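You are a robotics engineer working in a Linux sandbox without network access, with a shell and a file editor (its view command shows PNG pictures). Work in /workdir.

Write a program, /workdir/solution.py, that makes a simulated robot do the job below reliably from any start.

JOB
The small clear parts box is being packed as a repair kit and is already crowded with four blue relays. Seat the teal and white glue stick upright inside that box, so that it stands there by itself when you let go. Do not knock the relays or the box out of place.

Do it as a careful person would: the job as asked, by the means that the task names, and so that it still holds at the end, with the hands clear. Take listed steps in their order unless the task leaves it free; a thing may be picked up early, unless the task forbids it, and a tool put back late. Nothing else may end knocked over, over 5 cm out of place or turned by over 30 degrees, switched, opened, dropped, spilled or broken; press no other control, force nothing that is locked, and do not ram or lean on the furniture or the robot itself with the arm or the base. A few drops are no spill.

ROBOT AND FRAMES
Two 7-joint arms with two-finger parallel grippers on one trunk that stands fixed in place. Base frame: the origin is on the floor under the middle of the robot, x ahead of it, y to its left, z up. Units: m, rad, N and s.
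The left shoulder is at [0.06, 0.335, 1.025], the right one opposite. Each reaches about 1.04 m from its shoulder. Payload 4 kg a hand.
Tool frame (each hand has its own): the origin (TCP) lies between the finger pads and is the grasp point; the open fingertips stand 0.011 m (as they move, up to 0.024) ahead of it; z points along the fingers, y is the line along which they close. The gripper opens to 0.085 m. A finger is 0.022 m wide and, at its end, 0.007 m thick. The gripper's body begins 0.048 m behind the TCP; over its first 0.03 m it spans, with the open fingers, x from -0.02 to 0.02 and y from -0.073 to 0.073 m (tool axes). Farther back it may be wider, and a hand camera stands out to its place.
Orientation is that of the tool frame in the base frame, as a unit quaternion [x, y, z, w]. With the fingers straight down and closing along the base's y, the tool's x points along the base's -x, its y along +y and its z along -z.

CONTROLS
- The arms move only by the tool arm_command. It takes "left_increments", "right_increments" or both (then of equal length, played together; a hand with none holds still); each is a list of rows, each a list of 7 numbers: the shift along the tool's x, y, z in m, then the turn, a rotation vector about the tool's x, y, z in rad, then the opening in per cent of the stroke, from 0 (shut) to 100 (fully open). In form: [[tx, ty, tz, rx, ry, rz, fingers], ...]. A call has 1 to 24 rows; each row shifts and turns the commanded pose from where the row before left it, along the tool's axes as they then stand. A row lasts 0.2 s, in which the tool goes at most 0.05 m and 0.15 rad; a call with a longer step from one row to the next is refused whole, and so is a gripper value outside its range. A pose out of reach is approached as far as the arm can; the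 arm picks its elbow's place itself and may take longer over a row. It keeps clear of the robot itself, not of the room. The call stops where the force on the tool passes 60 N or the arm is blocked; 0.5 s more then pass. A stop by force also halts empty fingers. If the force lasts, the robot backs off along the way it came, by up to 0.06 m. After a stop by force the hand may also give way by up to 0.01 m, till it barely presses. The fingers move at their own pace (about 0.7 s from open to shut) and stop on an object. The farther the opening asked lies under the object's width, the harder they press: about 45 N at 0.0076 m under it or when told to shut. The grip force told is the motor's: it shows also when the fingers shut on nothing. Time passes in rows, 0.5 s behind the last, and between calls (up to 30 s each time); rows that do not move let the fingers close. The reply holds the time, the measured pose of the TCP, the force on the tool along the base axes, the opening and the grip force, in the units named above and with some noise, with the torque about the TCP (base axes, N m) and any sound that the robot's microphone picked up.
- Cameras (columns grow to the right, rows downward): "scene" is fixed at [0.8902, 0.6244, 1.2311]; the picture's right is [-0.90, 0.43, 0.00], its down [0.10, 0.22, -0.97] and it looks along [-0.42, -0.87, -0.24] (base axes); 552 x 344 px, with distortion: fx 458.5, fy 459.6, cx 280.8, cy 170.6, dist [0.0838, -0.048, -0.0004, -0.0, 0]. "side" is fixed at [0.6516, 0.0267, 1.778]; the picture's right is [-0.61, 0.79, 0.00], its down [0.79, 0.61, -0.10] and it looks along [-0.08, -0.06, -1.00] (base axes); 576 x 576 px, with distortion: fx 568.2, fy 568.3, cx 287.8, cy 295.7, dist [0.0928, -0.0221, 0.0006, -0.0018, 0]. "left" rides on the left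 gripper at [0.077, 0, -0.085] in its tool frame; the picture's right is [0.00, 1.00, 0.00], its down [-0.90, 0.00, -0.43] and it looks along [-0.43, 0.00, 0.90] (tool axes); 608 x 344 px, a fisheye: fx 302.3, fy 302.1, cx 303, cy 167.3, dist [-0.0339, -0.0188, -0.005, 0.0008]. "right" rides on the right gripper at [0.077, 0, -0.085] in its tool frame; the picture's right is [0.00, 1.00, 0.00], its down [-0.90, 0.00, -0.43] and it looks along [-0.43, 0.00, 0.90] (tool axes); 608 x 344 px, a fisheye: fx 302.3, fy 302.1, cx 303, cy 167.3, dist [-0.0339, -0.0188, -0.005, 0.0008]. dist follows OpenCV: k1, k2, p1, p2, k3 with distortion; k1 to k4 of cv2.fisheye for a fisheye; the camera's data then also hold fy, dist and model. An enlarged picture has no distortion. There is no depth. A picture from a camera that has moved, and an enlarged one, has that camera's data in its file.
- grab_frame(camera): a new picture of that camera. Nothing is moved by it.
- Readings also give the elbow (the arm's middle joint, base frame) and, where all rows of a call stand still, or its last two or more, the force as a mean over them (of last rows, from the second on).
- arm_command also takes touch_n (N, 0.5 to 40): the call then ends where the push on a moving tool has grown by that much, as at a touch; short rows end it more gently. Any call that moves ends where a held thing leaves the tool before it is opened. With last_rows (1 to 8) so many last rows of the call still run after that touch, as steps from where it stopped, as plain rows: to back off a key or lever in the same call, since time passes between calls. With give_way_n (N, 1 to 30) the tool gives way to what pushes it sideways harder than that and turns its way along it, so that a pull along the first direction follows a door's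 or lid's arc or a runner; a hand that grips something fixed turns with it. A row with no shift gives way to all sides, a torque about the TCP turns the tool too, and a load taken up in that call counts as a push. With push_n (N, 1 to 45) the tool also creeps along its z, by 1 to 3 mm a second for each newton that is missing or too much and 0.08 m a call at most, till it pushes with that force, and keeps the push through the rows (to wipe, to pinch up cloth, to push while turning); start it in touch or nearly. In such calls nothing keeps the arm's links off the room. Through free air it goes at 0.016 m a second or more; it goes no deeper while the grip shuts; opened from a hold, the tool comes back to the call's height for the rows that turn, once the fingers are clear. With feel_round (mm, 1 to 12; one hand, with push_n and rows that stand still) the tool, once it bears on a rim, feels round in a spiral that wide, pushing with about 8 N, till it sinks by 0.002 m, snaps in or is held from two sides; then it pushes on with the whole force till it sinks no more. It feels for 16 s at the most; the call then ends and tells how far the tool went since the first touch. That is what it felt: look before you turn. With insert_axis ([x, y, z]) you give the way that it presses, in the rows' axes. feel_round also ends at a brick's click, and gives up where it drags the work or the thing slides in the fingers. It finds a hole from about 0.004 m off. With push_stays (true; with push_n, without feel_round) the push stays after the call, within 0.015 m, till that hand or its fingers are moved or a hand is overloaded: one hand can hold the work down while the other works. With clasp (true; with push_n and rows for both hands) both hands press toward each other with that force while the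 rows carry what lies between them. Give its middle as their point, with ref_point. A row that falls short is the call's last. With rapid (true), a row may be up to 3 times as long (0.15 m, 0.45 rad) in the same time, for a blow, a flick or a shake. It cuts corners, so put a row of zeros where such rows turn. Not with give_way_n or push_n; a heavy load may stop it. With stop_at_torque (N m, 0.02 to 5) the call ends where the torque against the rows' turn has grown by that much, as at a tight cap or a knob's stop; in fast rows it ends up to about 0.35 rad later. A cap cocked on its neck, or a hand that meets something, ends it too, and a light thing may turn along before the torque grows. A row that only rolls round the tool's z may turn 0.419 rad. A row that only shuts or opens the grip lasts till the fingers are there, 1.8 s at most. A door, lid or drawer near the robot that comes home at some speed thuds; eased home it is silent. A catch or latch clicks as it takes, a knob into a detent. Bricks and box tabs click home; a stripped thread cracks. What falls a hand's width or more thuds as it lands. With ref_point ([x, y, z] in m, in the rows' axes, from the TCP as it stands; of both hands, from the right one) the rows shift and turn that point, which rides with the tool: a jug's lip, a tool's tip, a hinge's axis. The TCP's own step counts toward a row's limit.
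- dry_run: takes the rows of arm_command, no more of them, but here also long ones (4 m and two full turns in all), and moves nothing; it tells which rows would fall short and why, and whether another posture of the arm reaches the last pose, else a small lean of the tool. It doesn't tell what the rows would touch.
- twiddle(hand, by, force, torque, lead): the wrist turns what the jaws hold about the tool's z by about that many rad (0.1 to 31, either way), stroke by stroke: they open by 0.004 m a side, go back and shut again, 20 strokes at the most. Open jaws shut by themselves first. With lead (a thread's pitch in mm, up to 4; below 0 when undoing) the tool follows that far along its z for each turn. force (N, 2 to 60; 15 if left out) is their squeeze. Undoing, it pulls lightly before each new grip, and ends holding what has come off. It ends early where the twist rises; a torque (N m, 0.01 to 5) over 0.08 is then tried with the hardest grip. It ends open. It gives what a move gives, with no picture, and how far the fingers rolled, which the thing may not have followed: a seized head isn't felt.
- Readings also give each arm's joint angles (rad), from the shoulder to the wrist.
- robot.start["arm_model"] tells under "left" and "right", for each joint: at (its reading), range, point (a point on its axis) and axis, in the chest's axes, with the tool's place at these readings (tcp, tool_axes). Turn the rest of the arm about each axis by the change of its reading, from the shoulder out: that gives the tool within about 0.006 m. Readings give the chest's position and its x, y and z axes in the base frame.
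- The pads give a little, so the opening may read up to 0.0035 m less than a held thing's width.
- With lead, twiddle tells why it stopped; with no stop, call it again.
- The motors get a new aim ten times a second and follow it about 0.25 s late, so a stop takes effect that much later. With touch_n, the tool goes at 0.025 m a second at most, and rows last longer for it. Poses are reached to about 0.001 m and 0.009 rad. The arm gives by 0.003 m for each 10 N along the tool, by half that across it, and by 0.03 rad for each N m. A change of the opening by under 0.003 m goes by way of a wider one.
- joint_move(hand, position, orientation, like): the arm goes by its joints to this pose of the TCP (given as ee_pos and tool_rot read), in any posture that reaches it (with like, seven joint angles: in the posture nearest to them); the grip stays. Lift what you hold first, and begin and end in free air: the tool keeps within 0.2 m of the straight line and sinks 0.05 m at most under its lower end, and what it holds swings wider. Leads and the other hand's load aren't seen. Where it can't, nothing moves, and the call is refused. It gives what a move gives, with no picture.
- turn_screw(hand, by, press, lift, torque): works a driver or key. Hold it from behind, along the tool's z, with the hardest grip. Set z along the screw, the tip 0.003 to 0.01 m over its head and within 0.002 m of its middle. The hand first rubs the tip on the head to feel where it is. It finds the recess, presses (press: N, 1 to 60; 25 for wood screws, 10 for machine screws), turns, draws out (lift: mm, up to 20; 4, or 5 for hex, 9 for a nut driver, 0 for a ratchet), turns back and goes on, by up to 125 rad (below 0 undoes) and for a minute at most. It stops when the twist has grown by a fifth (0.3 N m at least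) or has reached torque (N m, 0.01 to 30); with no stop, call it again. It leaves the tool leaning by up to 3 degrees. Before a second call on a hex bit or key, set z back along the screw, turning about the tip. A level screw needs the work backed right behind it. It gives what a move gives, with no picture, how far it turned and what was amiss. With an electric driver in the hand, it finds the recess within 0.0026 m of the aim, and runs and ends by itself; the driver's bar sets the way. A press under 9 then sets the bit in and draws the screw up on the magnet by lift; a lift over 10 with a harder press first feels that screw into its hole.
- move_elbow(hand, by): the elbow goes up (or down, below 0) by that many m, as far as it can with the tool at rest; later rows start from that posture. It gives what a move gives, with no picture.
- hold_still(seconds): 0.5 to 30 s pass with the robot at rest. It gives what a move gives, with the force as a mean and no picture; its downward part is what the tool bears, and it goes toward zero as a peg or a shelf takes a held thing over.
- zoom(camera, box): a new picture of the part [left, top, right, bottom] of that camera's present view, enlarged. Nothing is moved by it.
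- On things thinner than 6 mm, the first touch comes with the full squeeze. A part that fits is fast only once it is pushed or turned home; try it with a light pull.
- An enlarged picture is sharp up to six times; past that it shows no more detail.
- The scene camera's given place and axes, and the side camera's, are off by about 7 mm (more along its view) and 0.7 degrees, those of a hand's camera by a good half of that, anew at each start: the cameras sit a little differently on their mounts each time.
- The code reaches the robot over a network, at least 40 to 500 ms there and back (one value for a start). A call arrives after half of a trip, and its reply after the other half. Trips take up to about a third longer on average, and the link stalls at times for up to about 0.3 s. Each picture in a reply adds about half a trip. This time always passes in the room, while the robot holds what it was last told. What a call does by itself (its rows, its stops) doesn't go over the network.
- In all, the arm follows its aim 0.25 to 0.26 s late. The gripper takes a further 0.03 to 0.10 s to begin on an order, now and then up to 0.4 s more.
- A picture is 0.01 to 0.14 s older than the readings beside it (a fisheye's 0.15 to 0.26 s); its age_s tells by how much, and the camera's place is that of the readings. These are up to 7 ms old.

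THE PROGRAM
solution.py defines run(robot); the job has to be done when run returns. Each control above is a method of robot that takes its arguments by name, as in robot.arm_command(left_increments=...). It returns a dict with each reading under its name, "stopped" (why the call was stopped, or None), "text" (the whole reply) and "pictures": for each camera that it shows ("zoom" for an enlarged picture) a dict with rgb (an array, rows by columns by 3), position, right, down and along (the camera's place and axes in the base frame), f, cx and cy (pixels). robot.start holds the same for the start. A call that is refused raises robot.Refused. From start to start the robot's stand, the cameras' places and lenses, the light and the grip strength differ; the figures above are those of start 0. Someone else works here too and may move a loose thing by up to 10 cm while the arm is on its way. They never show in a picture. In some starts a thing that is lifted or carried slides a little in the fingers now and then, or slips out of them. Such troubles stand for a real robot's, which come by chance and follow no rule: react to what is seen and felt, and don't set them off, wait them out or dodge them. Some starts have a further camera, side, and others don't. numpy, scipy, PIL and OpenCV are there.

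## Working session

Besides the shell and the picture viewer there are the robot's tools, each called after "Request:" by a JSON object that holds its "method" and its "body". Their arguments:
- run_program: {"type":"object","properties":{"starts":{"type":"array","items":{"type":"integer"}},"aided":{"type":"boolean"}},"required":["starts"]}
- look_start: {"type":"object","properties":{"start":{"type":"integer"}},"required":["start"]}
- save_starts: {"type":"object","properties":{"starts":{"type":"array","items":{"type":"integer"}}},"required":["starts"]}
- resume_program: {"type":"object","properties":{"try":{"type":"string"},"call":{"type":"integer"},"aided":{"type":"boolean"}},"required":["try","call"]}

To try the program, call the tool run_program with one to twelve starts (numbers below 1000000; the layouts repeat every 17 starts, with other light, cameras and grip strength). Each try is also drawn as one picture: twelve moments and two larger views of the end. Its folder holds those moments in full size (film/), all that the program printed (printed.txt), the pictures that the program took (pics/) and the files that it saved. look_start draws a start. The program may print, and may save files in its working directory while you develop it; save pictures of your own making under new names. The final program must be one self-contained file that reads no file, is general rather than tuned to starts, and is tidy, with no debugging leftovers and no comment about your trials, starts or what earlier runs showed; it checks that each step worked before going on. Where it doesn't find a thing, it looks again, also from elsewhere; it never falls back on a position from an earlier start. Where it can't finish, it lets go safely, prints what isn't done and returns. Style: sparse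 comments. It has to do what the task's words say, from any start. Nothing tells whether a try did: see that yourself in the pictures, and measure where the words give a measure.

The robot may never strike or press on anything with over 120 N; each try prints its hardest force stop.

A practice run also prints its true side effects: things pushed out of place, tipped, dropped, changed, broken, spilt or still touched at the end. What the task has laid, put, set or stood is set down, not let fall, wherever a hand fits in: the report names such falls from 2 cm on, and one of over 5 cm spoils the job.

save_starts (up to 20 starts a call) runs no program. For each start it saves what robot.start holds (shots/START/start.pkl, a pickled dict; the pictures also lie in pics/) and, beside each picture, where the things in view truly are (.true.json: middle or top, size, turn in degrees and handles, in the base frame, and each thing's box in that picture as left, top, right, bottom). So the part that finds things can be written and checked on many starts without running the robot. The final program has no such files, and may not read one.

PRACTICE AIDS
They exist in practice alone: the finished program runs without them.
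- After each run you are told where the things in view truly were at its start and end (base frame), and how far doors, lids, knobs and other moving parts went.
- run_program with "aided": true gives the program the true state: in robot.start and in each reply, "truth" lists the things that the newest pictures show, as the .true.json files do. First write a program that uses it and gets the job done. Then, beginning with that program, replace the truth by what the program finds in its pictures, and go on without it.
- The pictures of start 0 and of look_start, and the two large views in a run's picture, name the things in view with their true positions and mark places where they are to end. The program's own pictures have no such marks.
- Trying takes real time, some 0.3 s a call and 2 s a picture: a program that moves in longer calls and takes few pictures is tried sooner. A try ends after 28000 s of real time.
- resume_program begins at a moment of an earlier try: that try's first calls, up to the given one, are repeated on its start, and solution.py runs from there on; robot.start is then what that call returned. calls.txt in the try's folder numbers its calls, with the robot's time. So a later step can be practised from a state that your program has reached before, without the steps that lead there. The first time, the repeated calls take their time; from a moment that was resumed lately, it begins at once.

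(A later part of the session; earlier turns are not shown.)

```bash
cd /workdir && ls && wc -l core.py dev.py && cat core.py | head -420
```

```text
col.py
core.py
dev.py
dev_collect.py
dev_noise.py
explore1.py
geo.py
geo2.py
geo3.py
grid.py
mont.py
motion.py
pics
replay.py
runs
shots
solution.py
start0
truth.py
vision.py
  590 core.py
   29 dev.py
  619 total
"""Stands the glue stick in the gap between the four relays in the clear parts box.

The right hand carries the stick while the left hand's camera watches from the side.
Both hand cameras are first calibrated on the relays, as the gap is a close fit.
"""
import itertools

import cv2
import numpy as np
from scipy.optimize import least_squares
from scipy.spatial import Delaunay
from scipy.spatial.transform import Rotation

UP = np.array([0.0, 0.0, 1.0])

RELAY_SIZE, RELAY_BEVEL = np.array([0.0188, 0.0148, 0.015]), 0.001
BOX_HEIGHT, BOX_FLOOR = 0.05, 0.002
STICK_LENGTH, STICK_RADIUS = 0.0966, 0.012
CAP_LENGTH, CAP_RADIUS, CAP_BEVEL = 0.0372, 0.0123, 0.003
RING_HEIGHTS = (0.0152, 0.019)

HAND_LENGTH, WRIST_REACH = 0.31, 0.715
ELBOW_OUT = [0.2, 0.4, -0.2, 1.9, 0.0, 0.0, 0.0]
GRASP_LEAN, GRASP_DEPTH = 1.05, 0.019


class Unfinished(Exception):
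    """The job cannot be carried on."""


class Slipped(Exception):
    """The stick is no longer in the fingers."""


# Geometry

def unit(vector):
    return vector / np.linalg.norm(vector, axis=-1, keepdims=True)


def turn(vector):
    return Rotation.from_rotvec(vector).as_matrix()


def across(axis):
    first = unit(np.cross(axis, np.eye(3)[np.argmin(np.abs(axis))]))
    return np.array([first, np.cross(axis, first)])


def level(heading):
    return np.array([np.cos(heading), np.sin(heading), 0.0])


def posture(heading, lean, roll=0.0):
    """Tool axes with the fingers leaning from straight down to the heading, camera on top."""
    z = np.sin(lean) * level(heading) - np.cos(lean) * UP
    x = np.cos(lean) * level(heading) + np.sin(lean) * UP
    return np.c_[x, np.cross(z, x), z] @ turn(UP * roll)


def hull(points):
    return points[cv2.convexHull(points.astype(np.float32), returnPoints=False)[:, 0]]


def signed_distance(points, polygon):
    """Distance from each point to the polygon's edge, negative inside."""
    sx, sy = (np.roll(polygon, -1, axis=0) - polygon).T
    dx, dy = points[:, :1] - polygon[:, 0], points[:, 1:] - polygon[:, 1]
    along = np.clip((dx * sx + dy * sy) / (sx ** 2 + sy ** 2 + 1e-18), 0, 1)
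    distance = np.sqrt(((dx - along * sx) ** 2 + (dy - along * sy) ** 2).min(axis=1))
    crossed = ((dy >= 0) != (dy >= sy)) & ((dx * sy < dy * sx) == (sy > 0))
    return np.where(crossed.sum(axis=1) % 2, -distance, distance)


def soften(distances, scale):
    """Residuals in which distances beyond the scale count little."""
    return np.sign(distances) * np.sqrt(0.1 * np.log1p((distances / scale) ** 2))


def solve(residuals, start):
    step = least_squares(lambda x: residuals(start + x), 0 * start, x_scale=0.001, max_nfev=15, ftol=1e-4)
    return start + step.x


# Pictures

class View:
    """A picture and its camera's pose. Image points are undistorted: x/z and y/z."""

    def __init__(self, picture, camera):
        self.picture, self.camera = picture, camera
        self.origin = self.given_origin = np.array(picture["position"], float)
        self.axes = self.given_axes = np.array([picture[k] for k in ("right", "down", "along")], float).T
        self.rgb = cv2.GaussianBlur(picture["rgb"].astype(np.float32), (0, 0), 0.7)
        self.blobs = {colour: self.find_blobs(mask) for colour, mask in self.masks().items()}

    def correct(self, mount):
        self.origin = self.given_origin + self.given_axes @ mount[:3]
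        self.axes = self.given_axes @ turn(mount[3:])
        return self

    def project(self, points):
        local = (points - self.origin) @ self.axes
        return local[..., :2] / np.maximum(local[..., 2:], 1e-3)

    def depth(self, point):
        return (point - self.origin) @ self.axes[:, 2]

    def ray(self, point):
        return unit(self.axes @ np.append(point, 1.0))

    def undistort(self, pixels):
        lens = self.picture
        points = (pixels - [lens["cx"], lens["cy"]]) / [lens["f"], lens.get("fy", lens["f"])]
        if lens.get("dist") is None:
            return points
        model = cv2.fisheye if lens.get("model") == "fisheye" else cv2
        return model.undistortPoints(points[:, None], np.eye(3), np.array(lens["dist"], float))[:, 0]

    def masks(self):
        sample = self.rgb[::4, ::4].reshape(-1, 3) + 1
        sample = sample[sample[:, 1] >= np.median(sample[:, 1])]
        cast = np.clip(np.median(sample / sample[:, 1:2], axis=0), [0.95, 1, 0.75], [1.25, 1, 1.05])
        red, green, blue = np.log(self.rgb / cast + 30).transpose(2, 0, 1)
        greenness, blueness = green - red, blue - green
        bluish = blueness > 0.75 * greenness
        return {"blue": bluish & (blueness > 0.15) & (greenness > 0.03),
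                "teal": ~bluish & (greenness > 0.1) & (self.rgb[..., 0] < 170)}

    def find_blobs(self, mask):
        contours, _ = cv2.findContours(mask.astype(np.uint8), cv2.RETR_EXTERNAL, cv2.CHAIN_APPROX_NONE)
        return [Blob(self, contour[:, 0]) for contour in contours if cv2.contourArea(contour) >= 10]

    def edges(self, colour, centre, radius):
        """Points, about 0.6 mm apart, on the outlines of this colour in a ball round the centre."""
        found = [blob.edge() for blob in self.blobs[colour]
                 if blob.miss(centre) < radius and blob.width(centre) < 1.5 * radius]
        stride = round(0.00055 * self.picture["f"] / max(self.depth(centre), 0.05))
        return np.vstack(found + [np.zeros((0, 2))])[::max(stride, 1)]


class Blob:
    def __init__(self, view, contour):
        self.view, self.contour = view, contour
        moments = cv2.moments((1000 * view.undistort(contour.astype(float))).astype(np.float32))
        self.middle = np.array([moments["m10"], moments["m01"]]) / (1000 * moments["m00"] + 1e-9)
        self.angle = np.sqrt(moments["m00"] / (1 + self.middle @ self.middle) ** 1.5) / 1000

    def ray(self):
        return self.view.ray(self.middle)

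    def miss(self, point):
        offset, ray = point - self.view.origin, self.ray()
        return np.linalg.norm(offset - ray * max(offset @ ray, 0))

    def width(self, point):
        return self.angle * np.linalg.norm(point - self.view.origin)

    def edge(self):
        """The contour, moved to the steepest colour step near it, less the picture's border."""
        contour, rgb = self.contour, self.view.rgb
        tangent = np.roll(contour, -3, axis=0) - np.roll(contour, 3, axis=0)
        normal = unit(tangent[:, ::-1] * [-1, 1] + 1e-6)
        steps = np.linspace(-4, 4, 17)
        probes = (contour[:, None] + normal[:, None] * steps[:, None]).astype(np.float32)
        profile = cv2.remap(rgb, probes, None, cv2.INTER_LINEAR, borderMode=cv2.BORDER_REPLICATE)
        slope = np.linalg.norm(profile[:, 2:] - profile[:, :-2], axis=2)
        weight = np.maximum(slope - 0.7 * slope.max(axis=1, keepdims=True), 1e-6)
        pixels = contour + normal * (weight @ steps[1:-1] / weight.sum(axis=1))[:, None]
        inside = ((contour > 2) & (contour < np.array(rgb.shape[1::-1]) - 3)).all(axis=1)
        return self.view.undistort(pixels)[inside]


def crossing(blobs):
    """The point nearest to the rays through the blobs."""
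    normals = [np.eye(3) - np.outer(blob.ray(), blob.ray()) for blob in blobs]
    return np.linalg.lstsq(sum(normals), sum(n @ b.view.origin for n, b in zip(normals, blobs)), rcond=None)[0]


def spot(views, colour, radius, width):
    """Places in reach where several views show about width**2 of this colour, best first."""
    def members(view, point):
        slack = radius + 0.015 * np.linalg.norm(point - view.origin)
        return [b for b in sized[view] if b.miss(point) < slack and b.width(point) > width / 5]

    def score(point):
        areas = np.array([sum(b.width(point) ** 2 for b in members(view, point)) for view in views])
        return np.exp(-np.log(areas / width ** 2 + 1e-9) ** 2).sum()

    sized = {view: sorted(view.blobs[colour], key=lambda b: -b.angle)[:25] for view in views}
    found = []
    for first, second in itertools.combinations(views, 2):
        for pair in itertools.product(sized[first], sized[second]):
            point = crossing(pair)
            if (0.2 < point[0] < 1.15 and abs(point[1]) < 0.8 and 0.5 < point[2] < 1.2
                    and all(b.miss(point) < 0.012 and width / 5 < b.width(point) < 1.5 * width for b in pair)):
                found.append((score(point), point))
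    places = []
    for value, point in sorted(found, key=lambda item: -item[0]):
        if value > 1.0 and all(np.linalg.norm(point - place) > 0.06 for place in places):
            groups = [members(view, point) for view in views]
            places.append(crossing([blob for group in groups for blob in group]))
    return places


# The relays: one row of x, y, z and yaw each

def relay_distances(view, points, relays):
    """Metres from the image points to the outline of each relay."""
    corners = np.array(list(itertools.product((-1, 1), repeat=3))) * (RELAY_SIZE / 2 - RELAY_BEVEL)
    return np.array([signed_distance(points, hull(view.project(r[:3] + corners @ turn(UP * r[3]).T)))
                     * view.depth(r[:3]) - RELAY_BEVEL for r in relays])


def relay_blobs(view, centre):
    """The four relays as separate patches, or nothing."""
    blobs = [b for b in view.blobs["blue"] if b.miss(centre) < 0.06 and 0.011 < b.width(centre) < 0.03]
    return blobs if len(blobs) == 4 else None


def guess_relays(views, centre):
    """Rough poses from the views that show all four relays apart; None without two such views."""
    groups = [group for group in (relay_blobs(view, centre) for view in views) if group]
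    if len(groups) < 2:
        return None

    def layout(group):
        points = np.array([b.view.origin + b.ray() * (centre - b.view.origin)[2] / b.ray()[2] for b in group])
        return points - points.mean(axis=0)

    groups.sort(key=lambda group: group[0].ray()[2])
    first = layout(groups[0])
    groups = [min(itertools.permutations(group), key=lambda g: np.abs(layout(g) - first).sum())
              for group in groups]
    middle = crossing([blob for group in groups for blob in group])
    centre = np.mean([crossing(blobs) for blobs in zip(*groups)], axis=0)
    relays = []
    for blob, offset in zip(groups[0], layout(groups[0])):
        seen = blob.view.origin + blob.ray() * (centre - blob.view.origin)[2] / blob.ray()[2]
        points = blob.edge()
        yaw = min(np.arange(0, np.pi, 0.1),
                  key=lambda a: np.abs(relay_distances(blob.view, points, [np.append(seen, a)])).mean())
        relays.append(np.append(centre + offset, yaw))
    return np.array(relays)


def fit_relays(views, relays, mounts, calibrate):
    """Fits the outlines, with the cameras' mounts if asked. Gives relays, mounts and misfit."""
    points = [view.edges("blue", relays[:, :3].mean(axis=0), 0.055) for view in views]

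    def unpack(x):
        shifts = np.c_[x[0:4], x[4:8], np.full(4, x[12]), 100 * x[8:12]]
        fitted = dict(zip(mounts, x[13:].reshape(-1, 6) * [1, 1, 1, 2, 2, 2])) if calibrate else mounts
        return relays + shifts, fitted

    def distances(x):
        poses, fitted = unpack(x)
        return [relay_distances(view.correct(fitted[view.camera]), seen, poses).min(axis=0)
                for view, seen in zip(views, points)]

    x = np.zeros(13 + 6 * len(mounts) * calibrate)
    for scale in (0.006, 0.0015, 0.0004):
        x = solve(lambda x: np.concatenate([soften(d, scale) for d in distances(x)]
                                           + [x[13:] / 0.004 * np.sqrt(0.0004 / scale)]), x)
    return *unpack(x), max(np.median(np.abs(d)) if len(d) > 20 else np.inf for d in distances(x))


def widest_gap(relays):
    """Middle, on the box's floor, and radius of the largest free circle amid the relays."""
    steps = np.arange(-0.03, 0.03, 0.0002)
    grid = relays[:, :2].mean(axis=0) + np.stack(np.meshgrid(steps, steps), axis=-1).reshape(-1, 2)
    grid = grid[Delaunay(relays[:, :2], qhull_options="QJ").find_simplex(grid) >= 0]
    room = np.array([np.linalg.norm(np.maximum(np.abs((grid - r[:2]) @ turn(UP * r[3])[:2, :2])
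                                               - RELAY_SIZE[:2] / 2, 0), axis=1) for r in relays])
    best = np.argmin(np.exp(-room / 0.0005).sum(axis=0))
    return np.append(grid[best], relays[0, 2] - RELAY_SIZE[2] / 2), room[:, best].min()


# The glue stick

class Stick:
    def __init__(self, top, axis):
        self.top, self.axis = top, unit(axis)
        self.foot = top - self.axis * STICK_LENGTH
        self.middle = (self.top + self.foot) / 2
        self.tilt = np.arccos(np.clip(self.axis[2], -1, 1))

    def cap_distances(self, view, points):
        angles = np.linspace(0, 2 * np.pi, 32, endpoint=False)
        circle = np.c_[np.cos(angles), np.sin(angles)] @ across(self.axis)
        profile = [(CAP_RADIUS - CAP_BEVEL * (1 - np.cos(a)), CAP_BEVEL * (1 - np.sin(a)))
                   for a in np.linspace(0, np.pi / 2, 4)] + [(CAP_RADIUS, CAP_LENGTH)]
        surface = np.vstack([self.top - self.axis * drop + circle * radius for radius, drop in profile])
        return signed_distance(points, hull(view.project(surface))) * view.depth(self.top)

    def ring_distances(self, view, points):
        sideways = np.cross(self.axis, view.origin - self.foot)
        limit = np.arccos(STICK_RADIUS / max(np.linalg.norm(sideways), STICK_RADIUS))
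        angles, sideways = np.linspace(-limit, limit, 13)[:, None], unit(sideways)
        arc = self.foot + STICK_RADIUS * (np.cos(angles) * np.cross(sideways, self.axis)
                                          + np.sin(angles) * sideways)
        band = np.vstack([arc + self.axis * RING_HEIGHTS[0], arc[::-1] + self.axis * RING_HEIGHTS[1]])
        return signed_distance(points, view.project(band)) * view.depth(self.foot)

    def shows_ring(self, view):
        return abs(unit(view.origin - self.foot) @ self.axis) < 0.9

    def distances(self, view, points):
        cap = self.cap_distances(view, points)
        if not self.shows_ring(view):
            return cap
        ring = self.ring_distances(view, points)
        return np.where(np.abs(ring) < np.abs(cap), ring, cap)


def fit_stick(views, guesses):
    """The pose that best explains the teal outlines, from the best of the guesses."""
    points = [view.edges("teal", guesses[0].top, 0.12) for view in views]

    def residuals(stick, scale):
        return np.concatenate([soften(stick.distances(v, p), scale) for v, p in zip(views, points)])

    def cost(stick, scale):
        return (residuals(stick, scale) ** 2).sum()

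    def refine(stick):
        def moved(x):
            return Stick(stick.top + x[:3], stick.axis + x[3:] @ across(stick.axis) / STICK_LENGTH)
        x = np.zeros(5)
        for scale in (0.002, 0.0005):
            x = solve(lambda x: residuals(moved(x), scale), x)
        return moved(x)

    best = sorted(guesses, key=lambda stick: cost(stick, 0.003))[:4]
    stick = min(map(refine, best), key=lambda stick: cost(stick, 0.0005))
    agreed = [np.mean(np.abs(stick.distances(v, p)) < 0.001) if len(p) > 20 else 0 for v, p in zip(views, points)]
    return stick, agreed


def find_stick(views, near):
    """The stick as it stands or lies about this place; None if the views don't agree on one."""
    caps = [max(view.blobs["teal"], key=lambda b: b.angle * (b.miss(near) < 0.07), default=None) for view in views]
    if len(caps) < 2 or None in caps:
        return None
    cap = crossing(caps)
    axes = [UP] + [np.cos(rise) * level(heading) + np.sin(rise) * UP
                   for rise in (0, 0.4, 0.8, 1.2) for heading in np.arange(0, 2 * np.pi, 0.2)]
    stick, agreed = fit_stick(views, [Stick(cap + axis * CAP_LENGTH / 2, axis) for axis in axes])
    return stick if min(agreed) > 0.25 and max(agreed) > 0.45 else None


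def fit_held_stick(views, expected, pinch, relays):
    """The stick in fingers that close along `pinch`, placed relative to the relays in the same views.

    Each camera may shift a little, which takes up what its calibration has left over.
    """
    origins = [view.origin for view in views]
    forward = unit(np.cross(pinch, expected.axis))
    teal = [view.edges("teal", expected.middle, 0.075) for view in views]
    blue = [view.edges("blue", relays[:, :3].mean(axis=0), 0.045) for view in views]

    def pose(x):
        for view, origin, shift in zip(views, origins, x[4:].reshape(-1, 3)):
            view.origin = origin + shift
        return Stick(expected.top + x[:3], np.cross(forward, pinch) + forward * x[3] / STICK_LENGTH)

    def residuals(x, scale):
        stick = pose(x)
        groups = [stick.distances(view, points) for view, points in zip(views, teal)]
        groups += [relay_distances(view, points, relays).min(axis=0) for view, points in zip(views, blue)]
        return np.append(soften(np.concatenate(groups), scale), x[4:] / 0.0007 * 0.0004 / scale)

    x = solve(lambda x: residuals(x, 0.003), np.zeros(4 + 3 * len(views)))
    swings = [np.r_[x[:3], swing, x[4:]] for swing in np.arange(-0.06, 0.06, 0.003)]
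    x = min(swings, key=lambda x: np.sum(residuals(x, 0.002) ** 2))
    for scale in (0.001, 0.0004):
        x = solve(lambda x: residuals(x, scale), x)
    stick = pose(x)
    counts = [[int(np.sum(np.abs(stick.cap_distances(v, p)) < 0.0007)) for v, p in zip(views, teal)],
              int(np.sum(np.abs(stick.ring_distances(views[1], teal[1])) < 0.0007)),
              [np.sum(np.abs(relay_distances(v, p, relays)) < 0.0007, axis=1).tolist() for v, p in zip(views, blue)],
              [int(np.sum(relay_distances(v, p, relays).min(axis=0) > 0.0015)) for v, p in zip(views, blue)]]
    return stick, x, counts


# The robot

class Hand:
    def __init__(self, robot, name):
        self.robot, self.name = robot, name
        self.side = 1 if name == "left" else -1
        self.shoulder = np.array([0.06, 0.335 * self.side, 1.025])
        self.read(robot.start)
        self.aim, self.opening = (self.position, self.axes), 100.0
        self.lens = robot.start["pictures"][name]
        view = View(self.lens, name)
        self.camera_place = (view.origin - self.position) @ self.axes
        self.camera_axes = self.axes.T @ view.axes
        self.mount = np.zeros(6)

    def read(self, reply):
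        self.position = np.array(reply[self.name + "_ee_pos"], float)
        self.axes = Rotation.from_quat(reply[self.name + "_tool_rot"]).as_matrix()
        self.width = reply[self.name + "_grip_width"]

    def heading(self, point):
        return np.arctan2(point[1] - self.shoulder[1], point[0] - self.shoulder[0])

    def reaches(self, position, axes):
        return np.linalg.norm(position - HAND_LENGTH * axes[:, 2] - self.shoulder) < WRIST_REACH

    def is_at(self, position, axes):
        return (np.linalg.norm(self.position - position) < 0.005
                and Rotation.from_matrix(self.axes.T @ axes).magnitude() < 0.04)

    def command(self, rows, **options):
        reply = self.robot.arm_command(**{self.name + "_increments": np.array(rows).tolist()}, **options)
        self.read(reply)
        return reply["stopped"]
```

```bash
cd /workdir && sed -n 421,1000p core.py; echo ------; cat dev.py; echo -----; cat replay.py
```

```text
    def move(self, position, axes=None, step=0.03, **options):
        """Straight move from the last commanded pose; tells whether it got there."""
        start, start_axes = self.aim
        axes = start_axes if axes is None else axes
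        shift, rotation = position - start, Rotation.from_matrix(start_axes.T @ axes).as_rotvec()
        count = int(max(np.linalg.norm(shift) / step, np.linalg.norm(rotation) / min(0.12, 10 * step))) + 1
        rows = [[*(shift @ start_axes @ turn(rotation * i / count) / count), *(rotation / count), self.opening]
                for i in range(count)]
        stopped = any(self.command(rows[i:i + 24], **options) for i in range(0, count, 24))
        self.settle()
        arrived = not stopped and self.is_at(position, axes)
        self.aim = (position.copy(), axes) if arrived else (self.position, self.axes)
        return arrived

    def swing(self, position, axes):
        """Move by the joints, into a posture whose bent wrist leaves room to go on."""
        self.read(self.robot.joint_move(hand=self.name, position=position.tolist(), like=ELBOW_OUT,
                                        orientation=Rotation.from_matrix(axes).as_quat().tolist()))
        self.settle()
        self.aim = (position.copy(), axes) if self.is_at(position, axes) else (self.position, self.axes)

    def settle(self):
        self.read(self.robot.hold_still(seconds=0.8))

    def grip(self, opening):
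        self.opening = float(opening)
        self.command([[0, 0, 0, 0, 0, 0, self.opening]])
        self.settle()

    def viewpoint(self, target, axes, distance, pitch):
        """The pose that shows the target at this distance, so far below the picture's middle."""
        sight = self.camera_axes @ [0, np.sin(pitch), np.cos(pitch)]
        return target - axes @ (self.camera_place + sight * distance), axes

    def glance(self):
        return View(self.robot.grab_frame(camera=self.name)["pictures"][self.name], self.name).correct(self.mount)

    def look(self, point, radius):
        """Enlarged picture of a ball round the point, or the whole picture if that is out of view."""
        local = ((point - self.position) @ self.axes - self.camera_place) @ self.camera_axes
        slopes = local[:2] / max(local[2], 1e-3)
        pixel = cv2.fisheye.distortPoints(slopes[None, None], np.eye(3), np.array(self.lens["dist"], float))[0, 0]
        pixel = pixel * self.lens["f"] + [self.lens["cx"], self.lens["cy"]]
        half = self.lens["f"] * radius / np.linalg.norm(local)
        low, high = np.clip([pixel - half, pixel + half], 0, self.lens["rgb"].shape[1::-1]).astype(int)
        if min(high - low) < 0.7 * half or np.abs(slopes).max() > 1.2:
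            return self.glance()
        reply = self.robot.zoom(camera=self.name, box=[*low.tolist(), *high.tolist()])
        return View(reply["pictures"]["zoom"], self.name).correct(self.mount)


class Job:
    def __init__(self, robot):
        self.robot = robot
        self.holder, self.watcher = Hand(robot, "right"), Hand(robot, "left")
        self.hands = (self.holder, self.watcher)
        self.height = max(hand.position[2] for hand in self.hands)
        self.relays = self.gap = self.held = None
        self.drift = np.zeros(3)

    def park(self, hand):
        return np.array([0.6, 0.22 * hand.side, self.height]), posture(-0.3 * hand.side, 1.0)

    def overview(self):
        fixed = [View(self.robot.grab_frame(camera=name)["pictures"][name], name)
                 for name in ("scene", "side") if name in self.robot.start["pictures"]]
        return fixed + [hand.glance() for hand in self.hands]

    def watch(self, target):
        hand = self.watcher
        for heading in np.arange(-1.25, -0.3, 0.1):
            pose = hand.viewpoint(target, posture(heading, 1.05), 0.33, -0.12)
            if hand.reaches(*pose):
                break
        hand.move(*pose)

    def survey(self, centre):
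        views = []
        for hand in self.hands:
            for swing, lean, roll, distance, pitch in ((0, 1.15, 0, 0.37, 0.1), (0.3, 0.9, 0.5, 0.29, 0.15),
                                                       (-0.2, 0.9, -0.5, 0.29, 0.15), (0, 0.9, 0, 0.28, 0.25)):
                axes = posture(hand.heading(centre) - swing * hand.side, lean, roll * hand.side)
                hand.move(*hand.viewpoint(centre, axes, distance, pitch))
                views.append(hand.look(centre, 0.055))
            if hand is self.holder:
                hand.move(*self.park(hand))
        self.watch(centre)
        views.append(self.watcher.look(centre, 0.055))
        relays = guess_relays(views, centre)
        relays, mounts, misfit = fit_relays(views, relays, {hand.name: hand.mount for hand in self.hands}, True)
        for hand in self.hands:
            hand.mount = mounts[hand.name]
        self.relays = relays
        self.gap, room = widest_gap(relays)
        print("SURVEY", misfit, self.gap, room)

    def pick(self, near):
        hand = self.holder
        axes = posture(hand.heading(self.gap) - 0.35, GRASP_LEAN)
        hand.move(near - 0.11 * axes[:, 2] + 0.02 * UP, axes)
        stick = find_stick([h.look(near - 0.02 * UP, 0.08) for h in self.hands], near)
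        print("STICK", stick.top, stick.axis)
        grasp = stick.top - UP * GRASP_DEPTH
        hand.move(grasp - 0.06 * axes[:, 2])
        hand.move(grasp, step=0.01)
        hand.grip(0)
        self.held = Stick((stick.top - hand.position) @ hand.axes * [1, 0, 1], UP @ hand.axes)

    def stick_in_hand(self):
        hand = self.holder
        return Stick(hand.position + hand.axes @ self.held.top, hand.axes @ self.held.axis)

    def measure(self):
        hand, expected = self.holder, self.stick_in_hand()
        if hand.width < 0.02:
            raise Slipped
        views = [hand.look(expected.middle, 0.055),
                 self.watcher.look((expected.top + self.gap) / 2, (expected.top - self.gap)[2] / 2 + 0.025)]
        stick, x, counts = fit_held_stick(views, expected, hand.axes[:, 1], self.relays)
        self.held = Stick((stick.top - hand.position) @ hand.axes, stick.axis @ hand.axes)
        print("HELD foot-gap", np.round((stick.foot - self.gap) * 1000, 1), "x", np.round(x * 1000, 1), counts)
        return stick

    def carry(self, foot, **options):
        """Brings the stick's foot to this place, upright."""
        hand, stick = self.holder, self.stick_in_hand()
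        upright = Rotation.align_vectors([UP], [stick.axis])[0].as_matrix()
        arrived = hand.move(foot + upright @ (hand.position - stick.foot) - self.drift, upright @ hand.axes, **options)
        if hand.width < 0.02:
            raise Slipped
        if arrived:
            self.drift += 0.5 * (hand.position - hand.aim[0] - self.drift)
            print("ERR", np.round((hand.position - hand.aim[0]) * 1000, 1))
        return arrived

    def seat(self):
        clear = self.gap[2] + BOX_HEIGHT + 0.02
        self.carry(np.append(self.stick_in_hand().foot[:2], clear), step=0.015)
        self.carry(np.append(self.gap[:2], clear), step=0.015)
        self.measure()
        for _ in range(3):
            self.carry(self.gap + UP * (RELAY_SIZE[2] + 0.004), step=0.004, touch_n=2)
            stick = self.measure()
            if np.linalg.norm((stick.foot - self.gap)[:2]) < 0.001:
                break
        self.carry(self.gap - UP * 0.005, step=0.002, touch_n=2)
        self.measure()
        hand = self.holder
        hand.grip(50)
        hand.move(hand.position - 0.09 * hand.axes[:, 2], step=0.01)
        stick = find_stick([h.look(self.gap + UP * 0.05, 0.07) for h in self.hands], self.gap + UP * 0.08)
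        print("END", np.round((stick.foot - self.gap) * 1000, 1), stick.tilt)

    def work(self):
        for hand in self.hands:
            hand.swing(*self.park(hand))
        views = self.overview()
        boxes = spot(views, "blue", 0.035, 0.04)
        print("SPOT", boxes, spot(views, "teal", 0.008, 0.028))
        self.survey(boxes[0])
        caps = spot(self.overview(), "teal", 0.008, 0.028)
        print("SPOT", caps)
        self.pick(caps[0])
        self.seat()
        for hand in self.hands:
            hand.move(*self.park(hand))


def run(robot):
    Job(robot).work()
------


import pickle as _pickle, builtins as _b, traceback as _tb, time as _time
_run = run
class _Spy:
    def __init__(s, robot): s._r, s.log, s.start, s.Refused = robot, [], robot.start, robot.Refused
    def __getattr__(s, name):
        f = getattr(s._r, name)
        def g(**k):
            try: r = f(**k)
            except s._r.Refused as e:
                s.log.append((name, k, str(e))); _F.write(f'  {name} REFUSED {e}\n'); raise
            s.log.append((name, k, r))
            h = k.get('hand') or ('left' if 'left_increments' in k else 'right' if 'right_increments' in k else None)
            if h and h + '_ee_pos' in r:
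                _F.write(f"  {len(s.log)} t={r['time']} {name} {h} {r[h+'_ee_pos']} w={r[h+'_grip_width']} j={r[h+'_joint angles']} {r['stopped'] or ''} {[l for l in r['text'].splitlines() if 'sound' in l or 'heard' in l or 'microphone' in l] or ''}\n")
            elif r.get('pictures'):
                t = [(o['name'][:5], o['centre'], o.get('tilt')) for o in r.get('truth', []) if o['name'] in ('glue stick', 'clear parts box')]
                _F.write(f"  {len(s.log)} {name} {k.get('camera')} {t or ''}\n")
            return r
        return g
def print(*a): _b.print(*a, file=_F)
def run(robot):
    global _F
    _F = open('dev.txt', 'w'); spy = _Spy(robot); t0 = _time.process_time()
    try: _run(spy)
    except Exception: _F.write(_tb.format_exc()); _b.print('CRASH', _tb.format_exc()[-200:])
    _F.write(f'cpu {_time.process_time()-t0:.0f}\n'); _F.close()
    _pickle.dump((robot.start, spy.log), open('log.pkl', 'wb'))
-----
import sys,pickle,numpy as np,core
class Replay:
    class Refused(Exception): pass
    def __init__(s,d): s.start,s.log=pickle.load(open(d+'/log.pkl','rb')); s.i=0
    def __getattr__(s,name):
        def g(**k):
            while s.log[s.i][0]!=name: s.i+=1
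            s.i+=1; return s.log[s.i-1][2]
        return g
if __name__=='__main__': core.run(Replay(sys.argv[1]))
```

```bash
cd /workdir && cat core.py dev.py > solution.py && nproc && free -g | head -2
```

```text
2
               total        used        free      shared  buff/cache   available
Mem:               3           0           3           0           0           3
```

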